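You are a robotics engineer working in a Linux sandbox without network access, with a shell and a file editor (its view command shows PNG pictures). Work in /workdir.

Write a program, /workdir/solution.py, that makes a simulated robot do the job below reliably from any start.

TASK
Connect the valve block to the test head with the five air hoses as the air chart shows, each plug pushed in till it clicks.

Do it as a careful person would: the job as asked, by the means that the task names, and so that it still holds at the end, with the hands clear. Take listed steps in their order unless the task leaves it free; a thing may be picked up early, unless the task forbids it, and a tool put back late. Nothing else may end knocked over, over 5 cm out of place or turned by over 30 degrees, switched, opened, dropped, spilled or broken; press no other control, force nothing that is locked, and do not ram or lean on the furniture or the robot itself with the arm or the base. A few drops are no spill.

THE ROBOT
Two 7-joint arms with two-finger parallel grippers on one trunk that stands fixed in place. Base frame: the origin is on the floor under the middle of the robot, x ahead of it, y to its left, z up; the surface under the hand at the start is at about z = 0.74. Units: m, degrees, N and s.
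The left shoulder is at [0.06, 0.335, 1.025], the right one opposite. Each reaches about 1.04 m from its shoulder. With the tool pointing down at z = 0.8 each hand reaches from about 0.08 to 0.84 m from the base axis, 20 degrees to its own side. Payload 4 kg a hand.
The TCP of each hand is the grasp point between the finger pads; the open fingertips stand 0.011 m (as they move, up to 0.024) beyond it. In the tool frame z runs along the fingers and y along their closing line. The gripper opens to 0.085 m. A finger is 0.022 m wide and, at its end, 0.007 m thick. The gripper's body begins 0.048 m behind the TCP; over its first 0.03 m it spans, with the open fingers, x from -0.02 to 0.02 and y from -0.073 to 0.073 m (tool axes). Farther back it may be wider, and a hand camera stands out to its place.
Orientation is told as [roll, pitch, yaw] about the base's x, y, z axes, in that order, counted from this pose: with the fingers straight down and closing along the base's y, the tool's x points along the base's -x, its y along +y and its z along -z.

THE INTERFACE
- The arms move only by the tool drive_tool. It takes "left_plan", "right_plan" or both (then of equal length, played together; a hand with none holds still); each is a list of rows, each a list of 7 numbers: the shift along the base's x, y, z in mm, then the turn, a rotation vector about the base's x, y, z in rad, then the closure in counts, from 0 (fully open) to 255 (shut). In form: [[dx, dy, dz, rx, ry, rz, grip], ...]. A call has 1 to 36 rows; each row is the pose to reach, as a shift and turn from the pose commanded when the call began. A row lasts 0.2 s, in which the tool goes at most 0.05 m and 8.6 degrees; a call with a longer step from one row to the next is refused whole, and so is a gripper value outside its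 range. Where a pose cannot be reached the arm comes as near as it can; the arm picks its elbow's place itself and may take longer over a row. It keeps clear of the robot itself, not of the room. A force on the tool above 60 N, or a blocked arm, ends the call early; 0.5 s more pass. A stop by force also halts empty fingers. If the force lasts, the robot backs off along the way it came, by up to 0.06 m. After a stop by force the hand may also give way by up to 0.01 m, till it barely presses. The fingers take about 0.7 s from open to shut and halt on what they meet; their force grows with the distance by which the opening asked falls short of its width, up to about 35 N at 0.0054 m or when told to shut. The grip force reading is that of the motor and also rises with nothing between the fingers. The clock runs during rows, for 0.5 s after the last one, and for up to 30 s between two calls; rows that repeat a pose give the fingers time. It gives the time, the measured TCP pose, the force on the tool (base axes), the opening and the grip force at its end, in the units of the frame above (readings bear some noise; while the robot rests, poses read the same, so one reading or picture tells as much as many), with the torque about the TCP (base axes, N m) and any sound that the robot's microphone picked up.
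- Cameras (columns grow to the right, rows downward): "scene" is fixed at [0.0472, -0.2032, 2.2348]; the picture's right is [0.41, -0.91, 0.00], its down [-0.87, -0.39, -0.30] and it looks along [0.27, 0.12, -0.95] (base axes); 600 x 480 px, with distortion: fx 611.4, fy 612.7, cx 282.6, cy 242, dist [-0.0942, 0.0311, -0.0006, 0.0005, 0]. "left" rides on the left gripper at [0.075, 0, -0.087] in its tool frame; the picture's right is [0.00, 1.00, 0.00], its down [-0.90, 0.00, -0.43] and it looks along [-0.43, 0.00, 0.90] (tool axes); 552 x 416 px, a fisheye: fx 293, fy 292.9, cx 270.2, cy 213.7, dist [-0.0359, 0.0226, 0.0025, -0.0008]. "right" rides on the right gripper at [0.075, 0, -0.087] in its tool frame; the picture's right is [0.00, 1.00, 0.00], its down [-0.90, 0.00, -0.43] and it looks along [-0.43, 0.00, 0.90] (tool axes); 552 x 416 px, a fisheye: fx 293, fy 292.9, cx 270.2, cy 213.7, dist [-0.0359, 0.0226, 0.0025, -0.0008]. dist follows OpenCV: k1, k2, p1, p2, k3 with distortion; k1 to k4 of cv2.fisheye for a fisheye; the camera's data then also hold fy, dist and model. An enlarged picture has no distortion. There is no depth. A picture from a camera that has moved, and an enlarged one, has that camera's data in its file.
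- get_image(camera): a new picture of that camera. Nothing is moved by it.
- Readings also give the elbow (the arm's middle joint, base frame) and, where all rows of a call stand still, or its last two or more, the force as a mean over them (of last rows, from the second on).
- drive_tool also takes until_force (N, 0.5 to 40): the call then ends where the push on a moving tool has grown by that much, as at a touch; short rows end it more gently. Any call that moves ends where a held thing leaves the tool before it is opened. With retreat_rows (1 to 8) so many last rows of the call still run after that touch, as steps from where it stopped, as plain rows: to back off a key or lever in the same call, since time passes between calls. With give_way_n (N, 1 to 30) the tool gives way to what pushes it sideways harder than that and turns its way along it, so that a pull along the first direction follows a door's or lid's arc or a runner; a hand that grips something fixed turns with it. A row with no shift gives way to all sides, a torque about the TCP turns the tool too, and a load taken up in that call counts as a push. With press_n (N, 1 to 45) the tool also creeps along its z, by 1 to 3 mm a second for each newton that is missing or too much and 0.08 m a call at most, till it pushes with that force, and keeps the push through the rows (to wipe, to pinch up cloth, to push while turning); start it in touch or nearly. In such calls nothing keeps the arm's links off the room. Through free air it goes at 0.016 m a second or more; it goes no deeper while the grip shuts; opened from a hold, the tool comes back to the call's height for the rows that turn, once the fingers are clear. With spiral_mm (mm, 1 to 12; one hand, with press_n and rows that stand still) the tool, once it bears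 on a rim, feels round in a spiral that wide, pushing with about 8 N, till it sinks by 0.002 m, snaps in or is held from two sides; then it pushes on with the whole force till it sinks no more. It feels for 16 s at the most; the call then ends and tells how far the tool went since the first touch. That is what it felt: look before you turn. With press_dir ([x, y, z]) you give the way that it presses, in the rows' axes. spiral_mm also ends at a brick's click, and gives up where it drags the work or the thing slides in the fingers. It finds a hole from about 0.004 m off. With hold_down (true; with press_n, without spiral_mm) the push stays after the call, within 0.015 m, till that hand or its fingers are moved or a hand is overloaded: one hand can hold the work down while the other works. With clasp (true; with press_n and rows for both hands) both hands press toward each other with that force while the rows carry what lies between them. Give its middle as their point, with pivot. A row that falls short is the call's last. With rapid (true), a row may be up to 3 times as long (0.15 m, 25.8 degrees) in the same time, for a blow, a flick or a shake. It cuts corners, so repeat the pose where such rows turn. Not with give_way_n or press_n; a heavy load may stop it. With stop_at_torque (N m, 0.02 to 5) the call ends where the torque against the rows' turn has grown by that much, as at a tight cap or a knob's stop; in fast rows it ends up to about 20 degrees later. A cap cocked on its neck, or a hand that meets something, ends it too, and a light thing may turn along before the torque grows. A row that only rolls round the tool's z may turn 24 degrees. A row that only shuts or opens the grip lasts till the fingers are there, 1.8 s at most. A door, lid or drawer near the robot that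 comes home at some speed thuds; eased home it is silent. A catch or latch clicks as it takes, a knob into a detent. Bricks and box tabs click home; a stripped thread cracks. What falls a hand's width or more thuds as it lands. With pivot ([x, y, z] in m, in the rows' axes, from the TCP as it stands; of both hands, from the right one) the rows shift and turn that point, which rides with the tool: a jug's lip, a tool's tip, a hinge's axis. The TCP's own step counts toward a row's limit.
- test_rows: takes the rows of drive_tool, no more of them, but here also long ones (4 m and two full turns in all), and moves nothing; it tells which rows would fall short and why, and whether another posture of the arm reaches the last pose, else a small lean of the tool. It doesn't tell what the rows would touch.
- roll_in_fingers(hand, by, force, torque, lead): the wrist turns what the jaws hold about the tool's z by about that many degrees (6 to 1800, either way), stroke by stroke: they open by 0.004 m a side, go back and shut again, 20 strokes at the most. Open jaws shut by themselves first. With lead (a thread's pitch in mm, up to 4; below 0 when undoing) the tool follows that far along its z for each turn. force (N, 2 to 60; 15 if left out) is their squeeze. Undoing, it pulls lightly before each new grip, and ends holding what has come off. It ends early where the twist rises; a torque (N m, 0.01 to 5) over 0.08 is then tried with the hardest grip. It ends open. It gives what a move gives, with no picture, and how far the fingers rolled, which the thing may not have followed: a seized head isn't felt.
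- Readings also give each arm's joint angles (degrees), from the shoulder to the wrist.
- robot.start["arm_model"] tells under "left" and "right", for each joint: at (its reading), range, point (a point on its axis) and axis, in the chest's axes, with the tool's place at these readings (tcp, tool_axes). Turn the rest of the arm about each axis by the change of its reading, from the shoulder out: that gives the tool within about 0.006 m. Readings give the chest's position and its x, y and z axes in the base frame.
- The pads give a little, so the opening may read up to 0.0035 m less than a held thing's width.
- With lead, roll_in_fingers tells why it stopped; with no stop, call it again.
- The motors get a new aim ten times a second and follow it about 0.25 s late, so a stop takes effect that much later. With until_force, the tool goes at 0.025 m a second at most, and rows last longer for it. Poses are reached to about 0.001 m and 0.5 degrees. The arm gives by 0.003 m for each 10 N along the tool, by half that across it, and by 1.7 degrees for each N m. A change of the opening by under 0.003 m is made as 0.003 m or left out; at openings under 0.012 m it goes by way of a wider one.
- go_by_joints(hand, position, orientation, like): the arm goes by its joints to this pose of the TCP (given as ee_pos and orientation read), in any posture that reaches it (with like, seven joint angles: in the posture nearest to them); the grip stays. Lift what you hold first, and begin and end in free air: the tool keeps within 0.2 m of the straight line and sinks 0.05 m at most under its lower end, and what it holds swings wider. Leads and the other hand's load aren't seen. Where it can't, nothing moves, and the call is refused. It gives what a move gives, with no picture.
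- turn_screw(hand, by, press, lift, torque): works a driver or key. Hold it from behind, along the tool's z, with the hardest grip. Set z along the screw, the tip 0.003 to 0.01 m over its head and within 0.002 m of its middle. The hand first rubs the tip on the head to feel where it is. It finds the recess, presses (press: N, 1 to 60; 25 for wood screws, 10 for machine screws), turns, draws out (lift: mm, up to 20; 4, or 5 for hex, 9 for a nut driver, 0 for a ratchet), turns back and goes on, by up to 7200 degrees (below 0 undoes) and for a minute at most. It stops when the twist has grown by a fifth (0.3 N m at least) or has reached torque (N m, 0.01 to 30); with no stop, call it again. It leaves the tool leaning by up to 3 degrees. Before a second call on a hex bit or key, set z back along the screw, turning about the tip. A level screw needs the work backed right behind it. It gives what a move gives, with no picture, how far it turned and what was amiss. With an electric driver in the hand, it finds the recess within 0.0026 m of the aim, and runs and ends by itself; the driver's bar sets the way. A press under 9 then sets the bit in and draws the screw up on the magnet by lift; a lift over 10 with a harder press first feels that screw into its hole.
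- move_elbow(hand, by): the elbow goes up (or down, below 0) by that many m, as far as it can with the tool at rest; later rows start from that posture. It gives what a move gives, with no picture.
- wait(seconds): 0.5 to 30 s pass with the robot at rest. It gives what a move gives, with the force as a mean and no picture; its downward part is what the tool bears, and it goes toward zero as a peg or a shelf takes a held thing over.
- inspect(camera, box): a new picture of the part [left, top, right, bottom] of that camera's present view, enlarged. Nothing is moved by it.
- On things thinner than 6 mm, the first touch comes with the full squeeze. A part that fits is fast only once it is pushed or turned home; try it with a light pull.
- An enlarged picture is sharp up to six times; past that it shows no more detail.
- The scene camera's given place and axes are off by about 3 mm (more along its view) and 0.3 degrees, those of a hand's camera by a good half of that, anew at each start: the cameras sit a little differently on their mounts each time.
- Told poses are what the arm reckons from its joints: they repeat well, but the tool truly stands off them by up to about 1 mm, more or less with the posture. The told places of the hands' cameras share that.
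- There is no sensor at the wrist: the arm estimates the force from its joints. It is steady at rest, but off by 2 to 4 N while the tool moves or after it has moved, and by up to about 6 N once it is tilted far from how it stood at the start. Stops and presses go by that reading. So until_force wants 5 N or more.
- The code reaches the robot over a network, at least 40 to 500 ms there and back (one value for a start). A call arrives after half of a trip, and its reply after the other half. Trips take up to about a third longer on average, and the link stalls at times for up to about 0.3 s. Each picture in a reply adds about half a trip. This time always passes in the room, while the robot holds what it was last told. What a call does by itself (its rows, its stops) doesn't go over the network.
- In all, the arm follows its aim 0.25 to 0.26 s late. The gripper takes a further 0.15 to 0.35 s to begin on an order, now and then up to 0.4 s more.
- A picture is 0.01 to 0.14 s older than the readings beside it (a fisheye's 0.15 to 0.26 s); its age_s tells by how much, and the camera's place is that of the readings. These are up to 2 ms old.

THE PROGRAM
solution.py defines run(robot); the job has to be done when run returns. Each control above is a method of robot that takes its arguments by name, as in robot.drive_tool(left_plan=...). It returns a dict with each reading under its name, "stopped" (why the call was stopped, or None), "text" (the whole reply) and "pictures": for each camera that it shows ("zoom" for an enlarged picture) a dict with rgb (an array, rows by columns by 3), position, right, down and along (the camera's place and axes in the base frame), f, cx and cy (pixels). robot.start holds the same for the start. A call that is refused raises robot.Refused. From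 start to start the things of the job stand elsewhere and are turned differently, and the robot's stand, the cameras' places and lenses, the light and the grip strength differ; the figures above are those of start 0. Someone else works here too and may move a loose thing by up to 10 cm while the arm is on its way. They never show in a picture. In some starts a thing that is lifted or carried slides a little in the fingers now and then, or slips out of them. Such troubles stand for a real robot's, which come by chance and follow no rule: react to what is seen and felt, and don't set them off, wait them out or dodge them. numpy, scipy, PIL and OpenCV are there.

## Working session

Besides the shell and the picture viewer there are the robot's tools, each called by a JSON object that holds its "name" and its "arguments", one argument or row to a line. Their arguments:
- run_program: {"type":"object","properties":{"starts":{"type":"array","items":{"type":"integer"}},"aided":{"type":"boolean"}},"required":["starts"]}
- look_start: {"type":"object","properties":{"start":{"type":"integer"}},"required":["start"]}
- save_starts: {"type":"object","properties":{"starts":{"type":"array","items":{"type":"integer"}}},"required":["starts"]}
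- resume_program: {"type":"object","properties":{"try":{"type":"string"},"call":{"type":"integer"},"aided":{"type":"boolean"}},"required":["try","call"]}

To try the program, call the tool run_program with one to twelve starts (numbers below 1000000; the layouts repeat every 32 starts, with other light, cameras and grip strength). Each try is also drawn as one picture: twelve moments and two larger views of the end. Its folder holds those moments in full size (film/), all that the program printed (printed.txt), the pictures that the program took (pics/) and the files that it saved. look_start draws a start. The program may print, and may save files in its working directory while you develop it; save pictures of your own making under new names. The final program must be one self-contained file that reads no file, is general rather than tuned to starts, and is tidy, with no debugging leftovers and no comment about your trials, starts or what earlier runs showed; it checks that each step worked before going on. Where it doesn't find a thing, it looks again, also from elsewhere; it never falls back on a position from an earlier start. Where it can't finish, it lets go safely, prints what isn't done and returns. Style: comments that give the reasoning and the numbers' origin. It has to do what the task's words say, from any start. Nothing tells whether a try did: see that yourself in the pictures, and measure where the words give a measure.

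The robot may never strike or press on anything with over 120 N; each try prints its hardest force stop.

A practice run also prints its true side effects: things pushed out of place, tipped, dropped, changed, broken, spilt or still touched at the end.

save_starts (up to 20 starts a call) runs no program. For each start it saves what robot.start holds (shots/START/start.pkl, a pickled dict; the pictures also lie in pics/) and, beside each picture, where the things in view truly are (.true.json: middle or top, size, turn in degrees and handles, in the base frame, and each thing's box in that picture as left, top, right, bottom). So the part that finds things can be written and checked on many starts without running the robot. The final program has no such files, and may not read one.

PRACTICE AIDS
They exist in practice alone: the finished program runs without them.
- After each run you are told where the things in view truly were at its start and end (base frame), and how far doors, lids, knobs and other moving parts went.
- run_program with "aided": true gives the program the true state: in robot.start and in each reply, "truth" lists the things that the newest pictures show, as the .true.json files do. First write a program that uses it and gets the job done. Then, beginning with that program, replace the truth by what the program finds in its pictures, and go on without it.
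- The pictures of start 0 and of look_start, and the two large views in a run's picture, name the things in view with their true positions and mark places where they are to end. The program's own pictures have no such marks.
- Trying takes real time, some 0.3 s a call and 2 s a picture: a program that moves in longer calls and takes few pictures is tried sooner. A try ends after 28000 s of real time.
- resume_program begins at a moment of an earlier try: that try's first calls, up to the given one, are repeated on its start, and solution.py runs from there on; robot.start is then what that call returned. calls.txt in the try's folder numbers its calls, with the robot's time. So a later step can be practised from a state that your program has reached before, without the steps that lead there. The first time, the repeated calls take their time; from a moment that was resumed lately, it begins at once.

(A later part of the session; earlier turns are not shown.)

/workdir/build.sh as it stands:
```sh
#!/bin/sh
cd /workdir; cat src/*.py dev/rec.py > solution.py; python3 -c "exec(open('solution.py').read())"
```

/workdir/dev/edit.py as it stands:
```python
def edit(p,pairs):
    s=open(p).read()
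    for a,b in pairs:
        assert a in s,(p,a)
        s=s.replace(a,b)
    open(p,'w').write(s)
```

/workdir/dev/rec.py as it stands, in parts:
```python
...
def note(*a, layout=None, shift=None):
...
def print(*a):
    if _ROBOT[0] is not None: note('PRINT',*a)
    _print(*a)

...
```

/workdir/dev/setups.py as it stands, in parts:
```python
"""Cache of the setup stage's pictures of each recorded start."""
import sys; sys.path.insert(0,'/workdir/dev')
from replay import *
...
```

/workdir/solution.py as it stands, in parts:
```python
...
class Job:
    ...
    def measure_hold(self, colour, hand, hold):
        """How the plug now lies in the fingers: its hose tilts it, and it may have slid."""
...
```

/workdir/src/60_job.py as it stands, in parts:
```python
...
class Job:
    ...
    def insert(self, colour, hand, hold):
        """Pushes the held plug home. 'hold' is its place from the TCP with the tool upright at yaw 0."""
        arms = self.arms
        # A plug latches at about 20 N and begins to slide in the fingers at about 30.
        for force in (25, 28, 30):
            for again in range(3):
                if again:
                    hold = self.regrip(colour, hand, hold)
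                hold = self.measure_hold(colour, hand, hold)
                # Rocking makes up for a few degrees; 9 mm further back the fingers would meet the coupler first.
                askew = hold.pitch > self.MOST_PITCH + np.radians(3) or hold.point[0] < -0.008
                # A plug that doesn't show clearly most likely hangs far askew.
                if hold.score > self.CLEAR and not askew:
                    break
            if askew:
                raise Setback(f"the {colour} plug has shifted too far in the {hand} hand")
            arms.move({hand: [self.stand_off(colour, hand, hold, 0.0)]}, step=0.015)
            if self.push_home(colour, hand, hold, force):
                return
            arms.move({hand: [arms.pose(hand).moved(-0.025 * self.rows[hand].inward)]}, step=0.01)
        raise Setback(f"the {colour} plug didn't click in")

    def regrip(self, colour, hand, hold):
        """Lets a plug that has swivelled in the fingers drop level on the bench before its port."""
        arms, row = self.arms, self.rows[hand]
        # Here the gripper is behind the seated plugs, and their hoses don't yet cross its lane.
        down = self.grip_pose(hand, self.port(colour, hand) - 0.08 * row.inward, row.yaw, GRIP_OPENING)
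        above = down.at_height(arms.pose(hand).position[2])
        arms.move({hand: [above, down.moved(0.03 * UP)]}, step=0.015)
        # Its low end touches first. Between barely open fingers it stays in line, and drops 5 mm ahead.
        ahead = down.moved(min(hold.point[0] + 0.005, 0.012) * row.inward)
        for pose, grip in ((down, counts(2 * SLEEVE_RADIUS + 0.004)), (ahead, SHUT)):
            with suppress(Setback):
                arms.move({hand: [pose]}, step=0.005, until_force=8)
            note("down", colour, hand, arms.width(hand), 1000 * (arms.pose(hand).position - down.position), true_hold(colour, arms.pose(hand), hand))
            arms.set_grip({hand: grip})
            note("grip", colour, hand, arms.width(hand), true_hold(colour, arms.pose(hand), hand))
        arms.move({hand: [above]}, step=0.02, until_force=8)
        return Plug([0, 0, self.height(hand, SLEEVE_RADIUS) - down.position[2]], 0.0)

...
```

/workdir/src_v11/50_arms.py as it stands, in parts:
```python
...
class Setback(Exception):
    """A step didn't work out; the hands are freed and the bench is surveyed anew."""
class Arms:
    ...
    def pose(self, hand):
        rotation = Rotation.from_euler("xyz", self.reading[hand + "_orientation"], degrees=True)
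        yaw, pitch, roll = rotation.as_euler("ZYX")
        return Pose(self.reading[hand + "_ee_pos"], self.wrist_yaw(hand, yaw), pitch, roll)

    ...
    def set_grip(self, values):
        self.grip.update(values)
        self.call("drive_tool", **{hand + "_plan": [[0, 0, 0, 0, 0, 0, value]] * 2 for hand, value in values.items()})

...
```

{"name": "resume_program", "arguments": {
  "try": "065_start388",
  "call": 103,
  "aided": true
}}

```text
start 388: the program ran to its end; ended at 296 s after 25 calls; force stops 0; side effects: none; picture: runs/072_start388/film.png
truly, at the start (base frame, m): blue air hose middle [0.372, 0.007, 0.744]; blue hose plug middle [0.375, 0.291, 0.748], turned -179.0 degrees; blue hose plug middle [0.329, -0.272, 0.748], turned -20.0 degrees; red air hose middle [0.396, -0.111, 0.744]; red hose plug middle [0.403, 0.174, 0.748], turned 178.0 degrees; red hose plug middle [0.388, -0.396, 0.748], turned -2.0 degrees; green air hose middle [0.559, -0.012, 0.744]; green hose plug middle [0.546, 0.272, 0.748], turned -177.0 degrees; green hose plug middle [0.572, -0.297, 0.748], turned 3.0 degrees; yellow air hose middle [0.621, -0.151, 0.744]; yellow hose plug middle [0.608, 0.134, 0.748], turned -177.0 degrees; yellow hose plug middle [0.634, -0.435, 0.748], turned 3.0 degrees; white air hose middle [0.455, 0.019, 0.744]; white hose plug middle [0.473, 0.304, 0.748], turned 176.0 degrees; white hose plug middle [0.437, -0.265, 0.748], turned -4.0 degrees
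truly, at the end (base frame, m): blue air hose middle [0.372, 0.007, 0.744]; blue hose plug middle [0.375, 0.291, 0.748], turned -179.0 degrees; blue hose plug middle [0.329, -0.272, 0.748], turned -20.0 degrees; red air hose middle [0.395, -0.111, 0.744]; red hose plug middle [0.403, 0.174, 0.748], turned 178.0 degrees; red hose plug middle [0.386, -0.396, 0.748], turned -1.0 degrees; green air hose middle [0.479, -0.134, 0.767]; green hose plug middle [0.62, -0.042, 0.792], turned 90.0 degrees; green hose plug middle [0.62, -0.23, 0.792], turned 90.0 degrees; yellow air hose middle [0.497, -0.101, 0.765]; yellow hose plug middle [0.62, 0.066, 0.792], turned 90.0 degrees; yellow hose plug middle [0.62, -0.266, 0.792], turned 90.0 degrees; white air hose middle [0.488, -0.151, 0.772]; white hose plug middle [0.62, -0.006, 0.792], turned 90.0 degrees; white hose plug middle [0.62, -0.302, 0.792], turned 90.0 degrees; air chart middle [0.823, 0.208, 0.873], turned -72.0 degrees
hook ['right'] white
Not done: the red hose's left plug, the red hose's right plug, the blue hose's left plug, the blue hose's right plug
cpu 1.3
```

{"name": "resume_program", "arguments": {
  "try": "065_start346",
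  "call": 55,
  "aided": true
}}

```text
start 346: the program ran to its end; ended at 157 s after 21 calls; force stops 0; side effects: none; picture: runs/073_start346/film.png
truly, at the start (base frame, m): blue air hose middle [0.402, 0.016, 0.744]; blue hose plug middle [0.435, 0.299, 0.748], turned 173.0 degrees; blue hose plug middle [0.37, -0.267, 0.748], turned -7.0 degrees; red air hose middle [0.517, 0.048, 0.744]; red hose plug middle [0.522, 0.333, 0.748], turned -178.0 degrees; red hose plug middle [0.516, -0.237, 0.748], turned -1.0 degrees; green air hose middle [0.528, 0.043, 0.746]; green hose plug middle [0.474, 0.322, 0.748], turned -171.0 degrees; green hose plug middle [0.586, -0.236, 0.748], turned 12.0 degrees; yellow air hose middle [0.574, -0.152, 0.744]; yellow hose plug middle [0.57, 0.132, 0.748], turned -174.0 degrees; yellow hose plug middle [0.562, -0.437, 0.748], turned -3.0 degrees; white air hose middle [0.6, -0.002, 0.744]; white hose plug middle [0.588, 0.283, 0.748], turned -177.0 degrees; white hose plug middle [0.612, -0.287, 0.748], turned 2.0 degrees; air chart middle [0.82, 0.224, 0.873], turned -70.0 degrees
truly, at the end (base frame, m): blue air hose middle [0.402, 0.016, 0.744]; blue hose plug middle [0.435, 0.299, 0.748], turned 173.0 degrees; blue hose plug middle [0.369, -0.267, 0.748], turned -6.0 degrees; red air hose middle [0.516, 0.043, 0.744]; red hose plug middle [0.525, 0.328, 0.748], turned 177.0 degrees; red hose plug middle [0.513, -0.241, 0.748], turned 0.0 degrees; green air hose middle [0.458, -0.017, 0.747]; green hose plug middle [0.5, 0.259, 0.748], turned 163.0 degrees; green hose plug middle [0.471, -0.3, 0.748], turned 1.0 degrees; yellow air hose middle [0.497, -0.052, 0.765]; yellow hose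 plug middle [0.62, 0.116, 0.792], turned 90.0 degrees; yellow hose plug middle [0.62, -0.216, 0.792], turned 90.0 degrees; white air hose middle [0.534, -0.011, 0.75]; white hose plug middle [0.594, 0.261, 0.748], turned 1.0 degrees; white hose plug middle [0.394, -0.252, 0.748], turned 147.0 degrees; air chart middle [0.82, 0.224, 0.873], turned -70.0 degrees
hook ['right'] yellow
Not done: the red hose's left plug, the red hose's right plug, the blue hose's left plug, the blue hose's right plug, the white hose's left plug, the white hose's right plug, the green hose's left plug, the green hose's right plug
cpu 1.0
```

{"name": "resume_program", "arguments": {
  "try": "061_start249",
  "call": 74,
  "aided": true
}}

```text
start 249: the program ran to its end; ended at 218 s after 30 calls; force stops 0; side effects: none; picture: runs/074_start249/film.png
truly, at the start (base frame, m): blue air hose middle [0.319, -0.196, 0.744]; blue hose plug middle [0.333, 0.089, 0.748], turned 177.0 degrees; blue hose plug middle [0.305, -0.48, 0.748], turned -3.0 degrees; red air hose middle [0.501, -0.276, 0.745]; red hose plug middle [0.529, 0.007, 0.748], turned 168.0 degrees; red hose plug middle [0.485, -0.56, 0.748], turned -3.0 degrees; green air hose middle [0.383, -0.122, 0.744]; green hose plug middle [0.38, 0.163, 0.748], turned -179.0 degrees; green hose plug middle [0.385, -0.407, 0.748], turned 1.0 degrees; yellow air hose middle [0.553, -0.065, 0.747]; yellow hose plug middle [0.53, 0.214, 0.748], turned -164.0 degrees; yellow hose plug middle [0.516, -0.346, 0.748], turned -10.0 degrees; white air hose middle [0.547, -0.171, 0.744]; white hose plug middle [0.5, 0.108, 0.748], turned -178.0 degrees; white hose plug middle [0.577, -0.452, 0.748], turned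 -3.0 degrees
truly, at the end (base frame, m): blue air hose middle [0.319, -0.196, 0.744]; blue hose plug middle [0.333, 0.089, 0.748], turned 177.0 degrees; blue hose plug middle [0.305, -0.48, 0.748], turned -3.0 degrees; red air hose middle [0.451, -0.229, 0.744]; red hose plug middle [0.447, 0.054, 0.748], turned 171.0 degrees; red hose plug middle [0.488, -0.511, 0.748], turned 8.0 degrees; green air hose middle [0.363, -0.127, 0.744]; green hose plug middle [0.377, 0.157, 0.748], turned 175.0 degrees; green hose plug middle [0.382, -0.41, 0.748], turned 11.0 degrees; yellow air hose middle [0.446, -0.15, 0.767]; yellow hose plug middle [0.57, 0.016, 0.792], turned 90.0 degrees; yellow hose plug middle [0.57, -0.316, 0.792], turned 90.0 degrees; white air hose middle [0.44, -0.203, 0.766]; white hose plug middle [0.57, -0.056, 0.792], turned 90.0 degrees; white hose plug middle [0.57, -0.352, 0.792], turned 90.0 degrees; air chart middle [0.729, 0.2, 0.873], turned -74.0 degrees
hook ['left', 'right'] white
Not done: the red hose's left plug, the red hose's right plug, the blue hose's left plug, the blue hose's right plug, the green hose's left plug, the green hose's right plug
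cpu 1.7
```

{"name": "resume_program", "arguments": {
  "try": "045_start135",
  "call": 174,
  "aided": true
}}

```text
start 135: the program ran to its end; ended at 424 s after 23 calls; force stops 0; side effects: none; picture: runs/075_start135/film.png
truly, at the start (base frame, m): blue air hose middle [0.366, 0.025, 0.744]; blue hose plug middle [0.361, 0.31, 0.748], turned -179.0 degrees; blue hose plug middle [0.371, -0.26, 0.748], turned 1.0 degrees; red air hose middle [0.413, 0.044, 0.744]; red hose plug middle [0.405, 0.329, 0.748], turned -178.0 degrees; red hose plug middle [0.421, -0.241, 0.748], turned 2.0 degrees; green air hose middle [0.577, 0.126, 0.744]; green hose plug middle [0.551, 0.41, 0.748], turned -175.0 degrees; green hose plug middle [0.601, -0.158, 0.748], turned 5.0 degrees; yellow air hose middle [0.538, -0.07, 0.745]; yellow hose plug middle [0.613, 0.205, 0.748], turned 162.0 degrees; yellow hose plug middle [0.484, -0.349, 0.748], turned -5.0 degrees; white air hose middle [0.507, 0.066, 0.745]; white hose plug middle [0.476, 0.347, 0.748], turned -177.0 degrees; white hose plug middle [0.6, -0.198, 0.748], turned 32.0 degrees
truly, at the end (base frame, m): blue air hose middle [0.479, 0.032, 0.768]; blue hose plug middle [0.62, 0.13, 0.792], turned 90.0 degrees; blue hose plug middle [0.62, -0.058, 0.792], turned 90.0 degrees; red air hose middle [0.491, 0.05, 0.764]; red hose plug middle [0.62, 0.202, 0.792], turned 90.0 degrees; red hose plug middle [0.62, -0.094, 0.792], turned 90.0 degrees; green air hose middle [0.6, -0.023, 0.744]; green hose plug middle [0.547, 0.256, 0.748], turned -164.0 degrees; green hose plug middle [0.622, -0.307, 0.748], turned 5.0 degrees; yellow air hose middle [0.494, -0.003, 0.769];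 yellow hose plug middle [0.62, 0.166, 0.792], turned 90.0 degrees; yellow hose plug middle [0.62, -0.166, 0.792], turned 90.0 degrees; white air hose middle [0.495, -0.055, 0.771]; white hose plug middle [0.62, 0.094, 0.792], turned 90.0 degrees; white hose plug middle [0.62, -0.202, 0.792], turned 90.0 degrees; air chart middle [0.832, 0.234, 0.873], turned -88.0 degrees
hook ['right'] yellow
Not done: the green hose's left plug, the green hose's right plug
cpu 1.4
```

{"name": "resume_program", "arguments": {
  "try": "052_start203",
  "call": 140,
  "aided": true
}}

```text
start 203: the program ran to its end; ended at 358 s after 28 calls; force stops 0; side effects: none; picture: runs/076_start203/film.png
truly, at the start (base frame, m): blue air hose middle [0.372, -0.19, 0.746]; blue hose plug middle [0.526, 0.027, 0.749], turned 122.0 degrees; blue hose plug middle [0.333, -0.462, 0.748], turned 1.0 degrees; red air hose middle [0.337, -0.061, 0.744]; red hose plug middle [0.309, 0.222, 0.748], turned -180.0 degrees; red hose plug middle [0.367, -0.345, 0.748], turned 4.0 degrees; green air hose middle [0.384, -0.174, 0.744]; green hose plug middle [0.395, 0.111, 0.748], turned 178.0 degrees; green hose plug middle [0.372, -0.459, 0.748], turned -2.0 degrees; yellow air hose middle [0.545, -0.077, 0.744]; yellow hose plug middle [0.571, 0.207, 0.748], turned 175.0 degrees; yellow hose plug middle [0.523, -0.361, 0.748], turned -4.0 degrees; white air hose middle [0.524, -0.174, 0.744]; white hose plug middle [0.549, 0.11, 0.748], turned 176.0 degrees; white hose plug middle [0.499, -0.458, 0.748], turned -4.0 degrees
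truly, at the end (base frame, m): blue air hose middle [0.428, -0.112, 0.77]; blue hose plug middle [0.57, -0.02, 0.792], turned 90.0 degrees; blue hose plug middle [0.57, -0.208, 0.792], turned 90.0 degrees; red air hose middle [0.336, -0.062, 0.744]; red hose plug middle [0.303, 0.221, 0.748], turned -174.0 degrees; red hose plug middle [0.361, -0.346, 0.748], turned 4.0 degrees; green air hose middle [0.368, -0.197, 0.744]; green hose plug middle [0.358, 0.087, 0.748], turned -179.0 degrees; green hose plug middle [0.357, -0.481, 0.748], turned -6.0 degrees; yellow air hose middle [0.447, -0.149, 0.764]; yellow hose plug middle [0.57, 0.016, 0.792], turned 90.0 degrees; yellow hose plug middle [0.57, -0.316, 0.792], turned 90.0 degrees; white air hose middle [0.44, -0.203, 0.767]; white hose plug middle [0.57, -0.056, 0.792], turned 90.0 degrees; white hose plug middle [0.57, -0.352, 0.792], turned 90.0 degrees; air chart middle [0.795, 0.203, 0.873], turned -71.0 degrees
hook ['left', 'right'] blue
Not done: the red hose's left plug, the red hose's right plug, the green hose's left plug, the green hose's right plug
cpu 1.5
```

{"name": "resume_program", "arguments": {
  "try": "054_start239",
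  "call": 113,
  "aided": true
}}

```text
start 239: the program ran to its end; ended at 307 s after 28 calls; force stops 0; side effects: none; picture: runs/077_start239/film.png
truly, at the start (base frame, m): blue air hose middle [0.327, 0.012, 0.746]; blue hose plug middle [0.361, 0.294, 0.748], turned 173.0 degrees; blue hose plug middle [0.264, -0.264, 0.748], turned -22.0 degrees; red air hose middle [0.305, -0.068, 0.744]; red hose plug middle [0.31, 0.216, 0.748], turned 176.0 degrees; red hose plug middle [0.313, -0.352, 0.748], turned -3.0 degrees; green air hose middle [0.472, 0.067, 0.744]; green hose plug middle [0.447, 0.35, 0.748], turned -177.0 degrees; green hose plug middle [0.476, -0.217, 0.748], turned -7.0 degrees; yellow air hose middle [0.456, -0.076, 0.746]; yellow hose plug middle [0.525, 0.2, 0.748], turned 168.0 degrees; yellow hose plug middle [0.388, -0.353, 0.748], turned -11.0 degrees; white air hose middle [0.499, -0.056, 0.745]; white hose plug middle [0.442, 0.222, 0.748], turned 17.0 degrees; white hose plug middle [0.548, -0.336, 0.749], turned -167.0 degrees; air chart middle [0.688, 0.335, 0.873], turned -72.0 degrees
truly, at the end (base frame, m): blue air hose middle [0.379, -0.013, 0.766]; blue hose plug middle [0.52, 0.08, 0.792], turned 89.0 degrees; blue hose plug middle [0.52, -0.108, 0.792], turned 90.0 degrees; red air hose middle [0.388, 0.005, 0.772]; red hose plug middle [0.52, 0.152, 0.792], turned 90.0 degrees; red hose plug middle [0.52, -0.144, 0.792], turned 90.0 degrees; green air hose middle [0.478, -0.05, 0.744]; green hose plug middle [0.478, 0.235, 0.748], turned 178.0 degrees; green hose plug middle [0.484, -0.335, 0.748], turned 1.0 degrees; yellow air hose middle [0.397, -0.049, 0.765]; yellow hose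 plug middle [0.52, 0.116, 0.792], turned 90.0 degrees; yellow hose plug middle [0.52, -0.216, 0.792], turned 90.0 degrees; white air hose middle [0.497, -0.059, 0.747]; white hose plug middle [0.435, 0.218, 0.748], turned 21.0 degrees; white hose plug middle [0.538, -0.341, 0.748], turned -174.0 degrees; air chart middle [0.688, 0.335, 0.873], turned -72.0 degrees
hook ['left', 'right'] red
Not done: the white hose's left plug, the white hose's right plug, the green hose's left plug, the green hose's right plug
cpu 1.5
```

{"name": "resume_program", "arguments": {
  "try": "052_start145",
  "call": 218,
  "aided": true
}}

```text
start 145: the program ran to its end; ended at 529 s after 30 calls; force stops 0; side effects: none; picture: runs/078_start145/film.png
truly, at the start (base frame, m): blue air hose middle [0.417, -0.196, 0.749]; blue hose plug middle [0.627, -0.033, 0.748], turned 110.0 degrees; blue hose plug middle [0.342, -0.445, 0.748], turned 8.0 degrees; red air hose middle [0.269, -0.041, 0.744]; red hose plug middle [0.29, 0.243, 0.748], turned 175.0 degrees; red hose plug middle [0.254, -0.326, 0.748], turned -4.0 degrees; green air hose middle [0.33, 0.033, 0.744]; green hose plug middle [0.315, 0.318, 0.748], turned -178.0 degrees; green hose plug middle [0.364, -0.249, 0.748], turned 12.0 degrees; yellow air hose middle [0.418, 0.037, 0.744]; yellow hose plug middle [0.367, 0.317, 0.748], turned -170.0 degrees; yellow hose plug middle [0.468, -0.244, 0.748], turned 10.0 degrees; white air hose middle [0.483, -0.103, 0.744]; white hose plug middle [0.471, 0.182, 0.748], turned -178.0 degrees; white hose plug middle [0.495, -0.388, 0.748], turned 2.0 degrees
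truly, at the end (base frame, m): blue air hose middle [0.379, -0.028, 0.769]; blue hose plug middle [0.52, 0.08, 0.792], turned -67.0 degrees; blue hose plug middle [0.52, -0.108, 0.792], turned -90.0 degrees; red air hose middle [0.468, 0.024, 0.792]; red hose plug middle [0.52, 0.152, 0.792], turned 90.0 degrees; red hose plug middle [0.519, -0.144, 0.792], turned 91.0 degrees; green air hose middle [0.325, 0.037, 0.744]; green hose plug middle [0.322, 0.322, 0.748], turned -180.0 degrees; green hose plug middle [0.309, -0.247, 0.748], turned -8.0 degrees; yellow air hose middle [0.396, -0.05, 0.768]; yellow hose plug middle [0.52, 0.116, 0.792], turned 90.0 degrees; yellow hose plug middle [0.52, -0.215, 0.792], turned 89.0 degrees; white air hose middle [0.4, -0.075, 0.77]; white hose plug middle [0.519, 0.045, 0.791], turned 87.0 degrees; white hose plug middle [0.52, -0.251, 0.792], turned 89.0 degrees
hook ['left', 'right'] blue
Not done: the green hose's left plug, the green hose's right plug
cpu 1.9
```

```bash
cd /workdir && for r in $(ls runs | tail -7); do echo == $r; grep -v "PRINT Not done\|PRINT cpu" runs/$r/notes.txt | cut -c1-160; done
```

```text
== 072_start388
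[2] PRINT hook ['right'] white
[4] hold white right [ 10.7   0.3 -17.9] 2.81 0.13752377 [  9.5  -0.8 -13.4] tilt 30 yaw 103.0
[6] hold white right [ 11.    0.2 -18.2] 4.31 0.11134463 [  9.4  -1.  -13.4] tilt 30 yaw 103.0
[9] down white right 0.0161 [ 1.  -0.6  5.4] [  9.7  -1.3 -13.2] tilt 30 yaw 102.0
[11] grip white right 0.02 [ 20.6  -4.2 -20.2] tilt 1 yaw 75.0
[13] down white right 0.02 [4.6 0.1 0.2] [ 17.1  -3.9 -17. ] tilt -0 yaw 75.0
[15] grip white right 0.0161 [ 20.1  -1.1 -17.5] tilt -0 yaw 88.0
[18] hold white right [ 18.7   0.2 -18.1] 5.44 0.40164557 [ 19.6  -1.4 -17. ] tilt -0 yaw 89.0
[20] press white right [ 8.9 -0.  -0.9] [ 0.1  6.3 -0.3] 0 d from two [ 19.4  -1.6 -16.1] tilt 4 yaw 89.0
[21] press white right [13.  -0.5 -2.7] [ 0.3  5.3 -0.2] 1  [ 19.2  -1.1 -15.9] tilt 7 yaw 90.0
== 073_start346
[2] PRINT hook ['right'] yellow
[4] hold yellow right [  7.5   0.1 -12.4] 17.6 0.3421306 [  9.2   0.4 -16. ] tilt 25 yaw 95.0
[7] down yellow right 0.0164 [-0.2 -0.2  6.2] [  9.    0.3 -15.6] tilt 25 yaw 94.0
[9] grip yellow right 0.0199 [ 13.3  -1.6 -22.3] tilt -6 yaw 88.0
[11] down yellow right 0.0199 [ 3.2  0.5 -1.5] [  9.5  -1.4 -15. ] tilt -6 yaw 89.0
[13] grip yellow right 0.016 [  9.4   0.9 -15.2] tilt -6 yaw 90.0
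[16] hold yellow right [ 10.1   0.1 -16.5] -6 0.3822264 [  9.    0.9 -15.6] tilt -7 yaw 90.0
[18] press yellow right [14.7 -0.2 -1.1] [-0.  -5.2 -0.2] 1 d from two [  9.1   0.7 -15.9] tilt -6 yaw 90.0
== 074_start249
[2] PRINT hook ['left', 'right'] white
[4] hold white left [ 14.4   0.4 -18.9] 16.5 0.04909378 [ 12.9   0.2 -18.8] tilt 28 yaw 91.0
[6] hold white left [ 14.2   0.5 -21.8] 2.44 0.12776612 [ 13.6   0.7 -18.8] tilt 28 yaw 91.0
[9] down white left 0.016 [ 0.8 -0.3  7.2] [ 13.1   0.2 -19.7] tilt 23 yaw 90.0
[11] grip white left 0.02 [ 16.3   3.2 -24.1] tilt -4 yaw 98.0
[13] down white left 0.02 [ 9.1 -0.2  0. ] [  8.8   2.1 -17.5] tilt -3 yaw 97.0
[15] grip white left 0.016 [  8.6   0.  -17.8] tilt -2 yaw 90.0
[18] hold white left [  9.5   0.4 -18. ] -2.06 0.3656289 [  9.1   0.1 -18.1] tilt -3 yaw 90.0
[20] press white left [14.4 -0.5 -0.9] [-0.5 -1.5  0. ] 1 d from two [  8.8   0.1 -18.5] tilt -2 yaw 90.0
[25] hold white right [ 10.2   0.1 -17.9] 3.94 0.38723657 [  9.9   0.4 -16.4] tilt 3 yaw 90.0
[27] press white right [13.9  0.2 -1.1] [0.3 4.3 0.1] 1 d from two [  9.4   0.4 -17. ] tilt 3 yaw 90.0
== 075_start135
[2] PRINT hook ['right'] yellow
[4] hold yellow right [ 10.9   0.1 -17.7] 3.94 0.15332004 [  9.9  -0.3 -13.9] tilt 32 yaw 96.0
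[6] hold yellow right [ 10.8   0.4 -17.4] 3.56 0.14357708 [ 10.1  -0.2 -14.3] tilt 32 yaw 97.0
[9] down yellow right 0.0165 [1.3 0.  6.3] [ 10.   -0.5 -14.8] tilt 32 yaw 96.0
[11] grip yellow right 0.02 [ 17.   -3.4 -22.7] tilt -2 yaw 81.0
[13] down yellow right 0.02 [ 5.4 -0.7  0.6] [ 14.9  -2.8 -18.1] tilt 0 yaw 80.0
[15] grip yellow right 0.0159 [ 16.   -0.1 -18.2] tilt -0 yaw 91.0
[18] hold yellow right [ 17.8   0.9 -19.4] 0.562 0.43284443 [ 15.7   0.1 -17.9] tilt -0 yaw 90.0
[20] press yellow right [15.6 -0.7 -2.6] [-0.3  1.5 -0.5] 1 d from two [ 15.5  -0.4 -17.5] tilt 1 yaw 90.0
== 076_start203
[2] PRINT hook ['left', 'right'] blue
[4] hold blue left [  8.3   0.3 -11.1] 21.4 0.321155 [  9.    0.1 -14.4] tilt 32 yaw 77.0
[7] down blue left 0.0163 [ 0.6 -0.5  6.6] [  9.9  -0.  -14.2] tilt 31 yaw 77.0
[9] grip blue left 0.02 [ 14.1  -0.9 -20.2] tilt -5 yaw 94.0
[11] down blue left 0.02 [ 3.1 -0.1  1.1] [ 12.4  -1.4 -15.7] tilt -4 yaw 94.0
[13] grip blue left 0.0159 [ 12.5  -0.4 -14.9] tilt -2 yaw 92.0
[16] hold blue left [ 13.3  -0.2 -17.4] -1.88 0.4130382 [ 12.4  -0.6 -15.9] tilt -3 yaw 92.0
[18] press blue left [14.7  0.7 -1.4] [-0.4 -1.3  0.3] 1 d from two [ 12.2  -0.3 -15.6] tilt -2 yaw 90.0
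[23] hold blue right [ 11.4   0.4 -17.7] 3.75 0.33352605 [ 11.1   0.1 -16.7] tilt 3 yaw 90.0
[25] press blue right [14.   0.2 -0.6] [ 0.4  4.4 -0.4] 1 d from two [ 10.7   0.3 -17.3] tilt 3 yaw 90.0
== 077_start239
[2] PRINT hook ['left', 'right'] red
[4] hold red left [  8.3   0.1 -12.4] 18.9 0.26840135 [ 10.3   0.3 -14.8] tilt 28 yaw 84.0
[7] down red left 0.0165 [ 1.  -0.2  6.1] [  9.9   0.4 -13.8] tilt 28 yaw 84.0
[9] grip red left 0.0185 [ 14.    1.5 -16.3] tilt 5 yaw 97.0
[11] down red left 0.0185 [ 1.3 -0.5  5.4] [ 13.6   1.7 -16.1] tilt 5 yaw 97.0
[13] grip red left 0.016 [ 13.5   0.2 -16.1] tilt 5 yaw 87.0
[16] hold red left [ 13.3   0.4 -17.1] 5.25 0.4366129 [ 12.7   0.2 -16.1] tilt 5 yaw 86.0
[18] press red left [14.1 -0.6 -1.2] [-0.3  6.3 -0. ] 1 d from two [ 13.    0.3 -15.9] tilt 5 yaw 90.0
[23] hold red right [ 12.4   0.1 -17.3] 0.75 0.411019 [ 11.7   0.4 -15.8] tilt 0 yaw 90.0
[25] press red right [14.2  0.  -0.8] [-0.1  1.4  0.1] 1 d from two [ 11.3   0.1 -16.4] tilt 0 yaw 90.0
== 078_start145
[2] PRINT hook ['left', 'right'] blue
[4] hold blue left [ 10.9   0.1 -17.9] 3.75 0.15949114 [ 11.1  -0.6 -16.3] tilt 3 yaw -97.0
[6] hold blue left [ 10.5   0.2 -17.4] 3.19 0.17012013 [ 10.6  -0.7 -16.1] tilt 3 yaw -96.0
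[9] down blue left 0.016 [ 3.1 -2.6  7. ] [ 10.4  -0.7 -16.8] tilt 3 yaw -95.0
[11] grip blue left 0.0175 [ 16.6   0.7 -18.5] tilt -7 yaw -17.0
[13] down blue left 0.0175 [ 3.3 -3.2  5. ] [ 16.3  -0.1 -17.8] tilt -7 yaw -17.0
[15] grip blue left 0.016 [ 17.2  -1.5 -18.7] tilt -8 yaw -15.0
[18] hold blue left [ 16.4   0.3 -20.1] -8.25 0.3244353 [ 16.8  -0.4 -18.4] tilt -8 yaw -16.0
[20] press blue left [14.4 -0.3 -1.6] [ 1.1 -7.6  1.5] 1 d from two [ 16.8  -0.7 -18.5] tilt -8 yaw -93.0
[25] hold blue right [ 10.8   0.4 -17.5] 0.375 0.4159772 [ 10.6  -0.3 -17.1] tilt 0 yaw -88.0
[27] press blue right [13.8 -0.2 -0.7] [ 0.2  1.  -0.5] 1 d from two [ 10.8  -0.4 -16.8] tilt 1 yaw -90.0
```

```bash
cd /workdir && python3 - <<'EOF'
import glob,re,collections
C=collections.defaultdict(list); n=0
for f in sorted(glob.glob('runs/*/printed.txt')):
    r=f.split('/')[1]; k=int(r[:3])
    if k<44 or k>65: continue
    n+=1
    for l in open(f):
        if l.startswith(('Trying','Going')):
            key=re.sub(r'\d+(\.\d+)?','#',re.sub(r'red|yellow|green|blue|white','C',re.sub('left|right','H',l.strip())))[:90]
            C[key].append(r)
print(n)
for k,v in sorted(C.items(),key=lambda kv:-len(kv[1])): print(len(v),len(set(v)),k,sorted(set(v))[:12])
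EOF
```

```text
94
60 1 Trying again: the air chart could not be read ['062_start433']
52 15 Trying again: the H fingers shut on # mm ['047_start25', '048_start27', '048_start31', '052_start145', '052_start160', '052_start177', '053_start160', '053_start224', '054_start231', '054_start239', '061_start249', '062_start406']
41 2 Trying again: the ports could not be measuC ['052_start167', '054_start236']
17 15 Trying again: stopped in row # (H hand): the force on the tool changed by as much as was a ['045_start129', '045_start133', '047_start22', '048_start31', '052_start160', '052_start203', '053_start160', '053_start224', '054_start228', '060_start307', '060_start333', '061_start245']
7 6 Trying again: stopped in row # (H hand): the held thing H the tool; the commanded pose is  ['045_start132', '045_start134', '045_start135', '052_start145', '061_start248', '062_start418']
7 7 Trying again: the C plug has shifted too far in the H hand ['045_start135', '052_start203', '054_start239', '061_start249', '062_start427', '065_start346', '065_start388']
3 1 Trying again: no C hose is to be seen ['048_start29']
1 1 Trying again: none of the loose hoses can be gripped ['052_start145']
1 1 Trying again: the C plug didn't click in ['052_start145']
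```

```bash
cd /workdir && cat > /tmp/e.py <<'EOF'
import sys; sys.path.insert(0,'/workdir/dev')
from edit import edit
edit('/workdir/src/60_job.py',[
('''            arms.set_grip({hand: grip})
            note("grip"''','''            if arms.pose(hand).position[2] > down.position[2] + 0.012:      # it would drop out under the fingers
                raise Setback(f"there is no room to lay the {colour} plug down before its port")
            arms.set_grip({hand: grip})
            note("grip"'''),
('''                if again:
                    hold = self.regrip(colour, hand, hold)
''','''                if again or force == 30:                # the last push is made with a fresh grip
                    hold = self.regrip(colour, hand, hold)
'''),
])
EOF
python3 /tmp/e.py; ./build.sh; sed -n '/def stand_off/,/def push_home/p' src/60_job.py | grep -v "note("
```

```text
    def stand_off(self, colour, hand, hold, above):
        """The pose that has the held plug's tip 15 mm before its port, and this far above it."""
        row = self.rows[hand]
        # The push will tip the tool forward by 1.7 degrees; the hose's weight tips the plug back.
        pitch = min(hold.pitch - np.radians(0.7), self.MOST_PITCH)
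        tip = Pose(self.port(colour, hand) - 0.015 * row.inward + above * UP, row.yaw, pitch)
        return tip.moved(-tip.rotation.apply(hold.at(0.0)))

    def insert(self, colour, hand, hold):
        """Pushes the held plug home. 'hold' is its place from the TCP with the tool upright at yaw 0."""
        arms = self.arms
        # A plug latches at about 20 N and begins to slide in the fingers at about 30.
        for force in (25, 28, 30):
            for again in range(3):
                if again or force == 30:                # the last push is made with a fresh grip
                    hold = self.regrip(colour, hand, hold)
                hold = self.measure_hold(colour, hand, hold)
                # Rocking makes up for a few degrees; 9 mm further back the fingers would meet the coupler first.
                askew = hold.pitch > self.MOST_PITCH + np.radians(3) or hold.point[0] < -0.008
                # A plug that doesn't show clearly most likely hangs far askew.
                if hold.score > self.CLEAR and not askew:
                    break
            if askew:
                raise Setback(f"the {colour} plug has shifted too far in the {hand} hand")
            arms.move({hand: [self.stand_off(colour, hand, hold, 0.0)]}, step=0.015)
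            if self.push_home(colour, hand, hold, force):
                return
            arms.move({hand: [arms.pose(hand).moved(-0.025 * self.rows[hand].inward)]}, step=0.01)
        raise Setback(f"the {colour} plug didn't click in")

    def regrip(self, colour, hand, hold):
        """Lets a plug that has swivelled in the fingers drop level on the bench before its port."""
        arms, row = self.arms, self.rows[hand]
        # Here the gripper is behind the seated plugs, and their hoses don't yet cross its lane.
        down = self.grip_pose(hand, self.port(colour, hand) - 0.08 * row.inward, row.yaw, GRIP_OPENING)
        above = down.at_height(arms.pose(hand).position[2])
        arms.move({hand: [above, down.moved(0.03 * UP)]}, step=0.015)
        # Its low end touches first. Between barely open fingers it stays in line, and drops 5 mm ahead.
        ahead = down.moved(min(hold.point[0] + 0.005, 0.012) * row.inward)
        for pose, grip in ((down, counts(2 * SLEEVE_RADIUS + 0.004)), (ahead, SHUT)):
            with suppress(Setback):
                arms.move({hand: [pose]}, step=0.005, until_force=8)
            if arms.pose(hand).position[2] > down.position[2] + 0.012:      # it would drop out under the fingers
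                raise Setback(f"there is no room to lay the {colour} plug down before its port")
            arms.set_grip({hand: grip})
        arms.move({hand: [above]}, step=0.02, until_force=8)
        return Plug([0, 0, self.height(hand, SLEEVE_RADIUS) - down.position[2]], 0.0)

    def push_home(self, colour, hand, hold, force, deepest=0.018):
```

```bash
cd /workdir && ./build.sh && cat >> solution.py <<'EOF'

_insert=Job.insert
def insert(self,colour,hand,hold):
    hold=self.measure_hold(colour,hand,hold)
    _insert(self,colour,hand,self.regrip(colour,hand,hold))
Job.insert=insert
EOF
```

```text
(no output)
```

{"name": "run_program", "arguments": {
  "starts": [388,346,301,302],
  "aided": true
}}

```text
start 388: the program ran to its end; ended at 610 s after 308 calls; force stops 0; side effects: none; picture: runs/079_start388/film.png
truly, at the start (base frame, m): blue air hose middle [0.372, 0.007, 0.744]; blue hose plug middle [0.375, 0.291, 0.748], turned -179.0 degrees; blue hose plug middle [0.329, -0.272, 0.748], turned -20.0 degrees; red air hose middle [0.396, -0.111, 0.744]; red hose plug middle [0.403, 0.174, 0.748], turned 178.0 degrees; red hose plug middle [0.388, -0.396, 0.748], turned -2.0 degrees; green air hose middle [0.559, -0.012, 0.744]; green hose plug middle [0.546, 0.272, 0.748], turned -177.0 degrees; green hose plug middle [0.572, -0.297, 0.748], turned 3.0 degrees; yellow air hose middle [0.621, -0.151, 0.744]; yellow hose plug middle [0.608, 0.134, 0.748], turned -177.0 degrees; yellow hose plug middle [0.634, -0.435, 0.748], turned 3.0 degrees; white air hose middle [0.455, 0.019, 0.744]; white hose plug middle [0.473, 0.304, 0.748], turned 176.0 degrees; white hose plug middle [0.437, -0.265, 0.748], turned -4.0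 degrees
truly, at the end (base frame, m): blue air hose middle [0.478, -0.063, 0.766]; blue hose plug middle [0.62, 0.03, 0.792], turned 90.0 degrees; blue hose plug middle [0.62, -0.158, 0.792], turned 91.0 degrees; red air hose middle [0.488, -0.045, 0.772]; red hose plug middle [0.62, 0.102, 0.792], turned 90.0 degrees; red hose plug middle [0.62, -0.194, 0.792], turned 90.0 degrees; green air hose middle [0.479, -0.136, 0.764]; green hose plug middle [0.62, -0.042, 0.792], turned 89.0 degrees; green hose plug middle [0.62, -0.23, 0.791], turned 91.0 degrees; yellow air hose middle [0.496, -0.101, 0.764]; yellow hose plug middle [0.62, 0.066, 0.792], turned 90.0 degrees; yellow hose plug middle [0.62, -0.266, 0.792], turned 90.0 degrees; white air hose middle [0.489, -0.154, 0.77]; white hose plug middle [0.62, -0.006, 0.792], turned 90.0 degrees; white hose plug middle [0.62, -0.302, 0.792], turned 90.0 degrees; air chart middle [0.823, 0.208, 0.873], turned -72.0 degrees
All five hoses are connected as the chart shows.
cpu 25.0

start 346: the program ran to its end; ended at 576 s after 323 calls; force stops 0; side effects: none; picture: runs/079_start346/film.png
truly, at the start (base frame, m): blue air hose middle [0.402, 0.016, 0.744]; blue hose plug middle [0.435, 0.299, 0.748], turned 173.0 degrees; blue hose plug middle [0.37, -0.267, 0.748], turned -7.0 degrees; red air hose middle [0.517, 0.048, 0.744]; red hose plug middle [0.522, 0.333, 0.748], turned -178.0 degrees; red hose plug middle [0.516, -0.237, 0.748], turned -1.0 degrees; green air hose middle [0.528, 0.043, 0.746]; green hose plug middle [0.474, 0.322, 0.748], turned -171.0 degrees; green hose plug middle [0.586, -0.236, 0.748], turned 12.0 degrees; yellow air hose middle [0.574, -0.152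, 0.744]; yellow hose plug middle [0.57, 0.132, 0.748], turned -174.0 degrees; yellow hose plug middle [0.562, -0.437, 0.748], turned -3.0 degrees; white air hose middle [0.6, -0.002, 0.744]; white hose plug middle [0.588, 0.283, 0.748], turned -177.0 degrees; white hose plug middle [0.612, -0.287, 0.748], turned 2.0 degrees; air chart middle [0.82, 0.224, 0.873], turned -70.0 degrees
truly, at the end (base frame, m): blue air hose middle [0.478, -0.011, 0.769]; blue hose plug middle [0.62, 0.08, 0.792], turned 89.0 degrees; blue hose plug middle [0.62, -0.108, 0.792], turned 90.0 degrees; red air hose middle [0.49, 0.003, 0.767]; red hose plug middle [0.62, 0.152, 0.792], turned 90.0 degrees; red hose plug middle [0.62, -0.144, 0.792], turned 90.0 degrees; green air hose middle [0.482, -0.087, 0.762]; green hose plug middle [0.62, 0.008, 0.791], turned -90.0 degrees; green hose plug middle [0.62, -0.18, 0.791], turned -90.0 degrees; yellow air hose middle [0.496, -0.048, 0.768]; yellow hose plug middle [0.62, 0.116, 0.792], turned 90.0 degrees; yellow hose plug middle [0.62, -0.216, 0.792], turned 89.0 degrees; white air hose middle [0.489, -0.104, 0.769]; white hose plug middle [0.62, 0.044, 0.792], turned 90.0 degrees; white hose plug middle [0.62, -0.252, 0.792], turned 90.0 degrees; air chart middle [0.82, 0.224, 0.873], turned -70.0 degrees
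All five hoses are connected as the chart shows.
cpu 49.4

start 301: the program ran to its end; ended at 547 s after 322 calls; force stops 0; side effects: none; picture: runs/079_start301/film.png
truly, at the start (base frame, m): blue air hose middle [0.264, 0.011, 0.744]; blue hose plug middle [0.279, 0.296, 0.748], turned 177.0 degrees; blue hose plug middle [0.248, -0.273, 0.748], turned -3.0 degrees; red air hose middle [0.313, -0.086, 0.744]; red hose plug middle [0.312, 0.199, 0.748], turned 180.0 degrees; red hose plug middle [0.313, -0.371, 0.748], turned 0.0 degrees; green air hose middle [0.432, -0.151, 0.746]; green hose plug middle [0.326, 0.104, 0.75], turned -140.0 degrees; green hose plug middle [0.452, -0.431, 0.748], turned -2.0 degrees; yellow air hose middle [0.477, 0.047, 0.744]; yellow hose plug middle [0.474, 0.332, 0.748], turned -176.0 degrees; yellow hose plug middle [0.47, -0.238, 0.748], turned 0.0 degrees; white air hose middle [0.403, 0.028, 0.744]; white hose plug middle [0.387, 0.313, 0.748], turned -177.0 degrees; white hose plug middle [0.419, -0.257, 0.748], turned 3.0 degrees; air chart middle [0.726, 0.296, 0.873], turned -84.0 degrees
truly, at the end (base frame, m): blue air hose middle [0.378, -0.011, 0.768]; blue hose plug middle [0.52, 0.08, 0.792], turned 90.0 degrees; blue hose plug middle [0.52, -0.108, 0.792], turned 90.0 degrees; red air hose middle [0.39, 0.003, 0.767]; red hose plug middle [0.52, 0.152, 0.792], turned 90.0 degrees; red hose plug middle [0.52, -0.144, 0.792], turned 90.0 degrees; green air hose middle [0.379, -0.088, 0.763]; green hose plug middle [0.52, 0.008, 0.792], turned 89.0 degrees; green hose plug middle [0.52, -0.18, 0.791], turned 91.0 degrees; yellow air hose middle [0.398, -0.049, 0.763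]; yellow hose plug middle [0.52, 0.116, 0.792], turned 91.0 degrees; yellow hose plug middle [0.52, -0.216, 0.792], turned 89.0 degrees; white air hose middle [0.389, -0.103, 0.768]; white hose plug middle [0.52, 0.044, 0.792], turned 90.0 degrees; white hose plug middle [0.52, -0.252, 0.792], turned 90.0 degrees; air chart middle [0.726, 0.296, 0.873], turned -84.0 degrees
Trying again: stopped in row 5 (left hand): the held thing left the tool; the commanded pose is now the measured one
All five hoses are connected as the chart shows.
cpu 39.3

start 302: the program ran to its end; ended at 508 s after 315 calls; force stops 0; side effects: none; picture: runs/079_start302/film.png
truly, at the start (base frame, m): blue air hose middle [0.435, 0.092, 0.746]; blue hose plug middle [0.476, 0.373, 0.748], turned 173.0 degrees; blue hose plug middle [0.353, -0.179, 0.748], turned -24.0 degrees; red air hose middle [0.389, 0.01, 0.744]; red hose plug middle [0.378, 0.294, 0.748], turned 176.0 degrees; red hose plug middle [0.418, -0.272, 0.748], turned 1.0 degrees; green air hose middle [0.535, 0.097, 0.744]; green hose plug middle [0.601, 0.374, 0.748], turned 167.0 degrees; green hose plug middle [0.47, -0.181, 0.748], turned -13.0 degrees; yellow air hose middle [0.606, -0.069, 0.744]; yellow hose plug middle [0.607, 0.216, 0.748], turned 180.0 degrees; yellow hose plug middle [0.606, -0.354, 0.748], turned 0.0 degrees; white air hose middle [0.576, 0.007, 0.744]; white hose plug middle [0.601, 0.291, 0.748], turned 174.0 degrees; white hose plug middle [0.55, -0.276, 0.748], turned -5.0 degrees; air chart middle [0.849, 0.231, 0.873], turned -97.0 degrees
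truly, at the end (base frame, m): blue air hose middle [0.478, 0.037, 0.767]; blue hose plug middle [0.62, 0.13, 0.792], turned 89.0 degrees; blue hose plug middle [0.62, -0.058, 0.792], turned 91.0 degrees; red air hose middle [0.488, 0.055, 0.773]; red hose plug middle [0.62, 0.202, 0.792], turned 90.0 degrees; red hose plug middle [0.62, -0.094, 0.792], turned 90.0 degrees; green air hose middle [0.479, -0.025, 0.763]; green hose plug middle [0.62, 0.058, 0.792], turned 89.0 degrees; green hose plug middle [0.62, -0.13, 0.792], turned 90.0 degrees; yellow air hose middle [0.498, -0.011, 0.765]; yellow hose plug middle [0.62, 0.166, 0.792], turned 90.0 degrees; yellow hose plug middle [0.62, -0.166, 0.792], turned 90.0 degrees; white air hose middle [0.491, -0.04, 0.768]; white hose plug middle [0.62, 0.094, 0.792], turned 90.0 degrees; white hose plug middle [0.62, -0.202, 0.792], turned 90.0 degrees; air chart middle [0.849, 0.231, 0.873], turned -97.0 degrees
All five hoses are connected as the chart shows.
cpu 27.6
```

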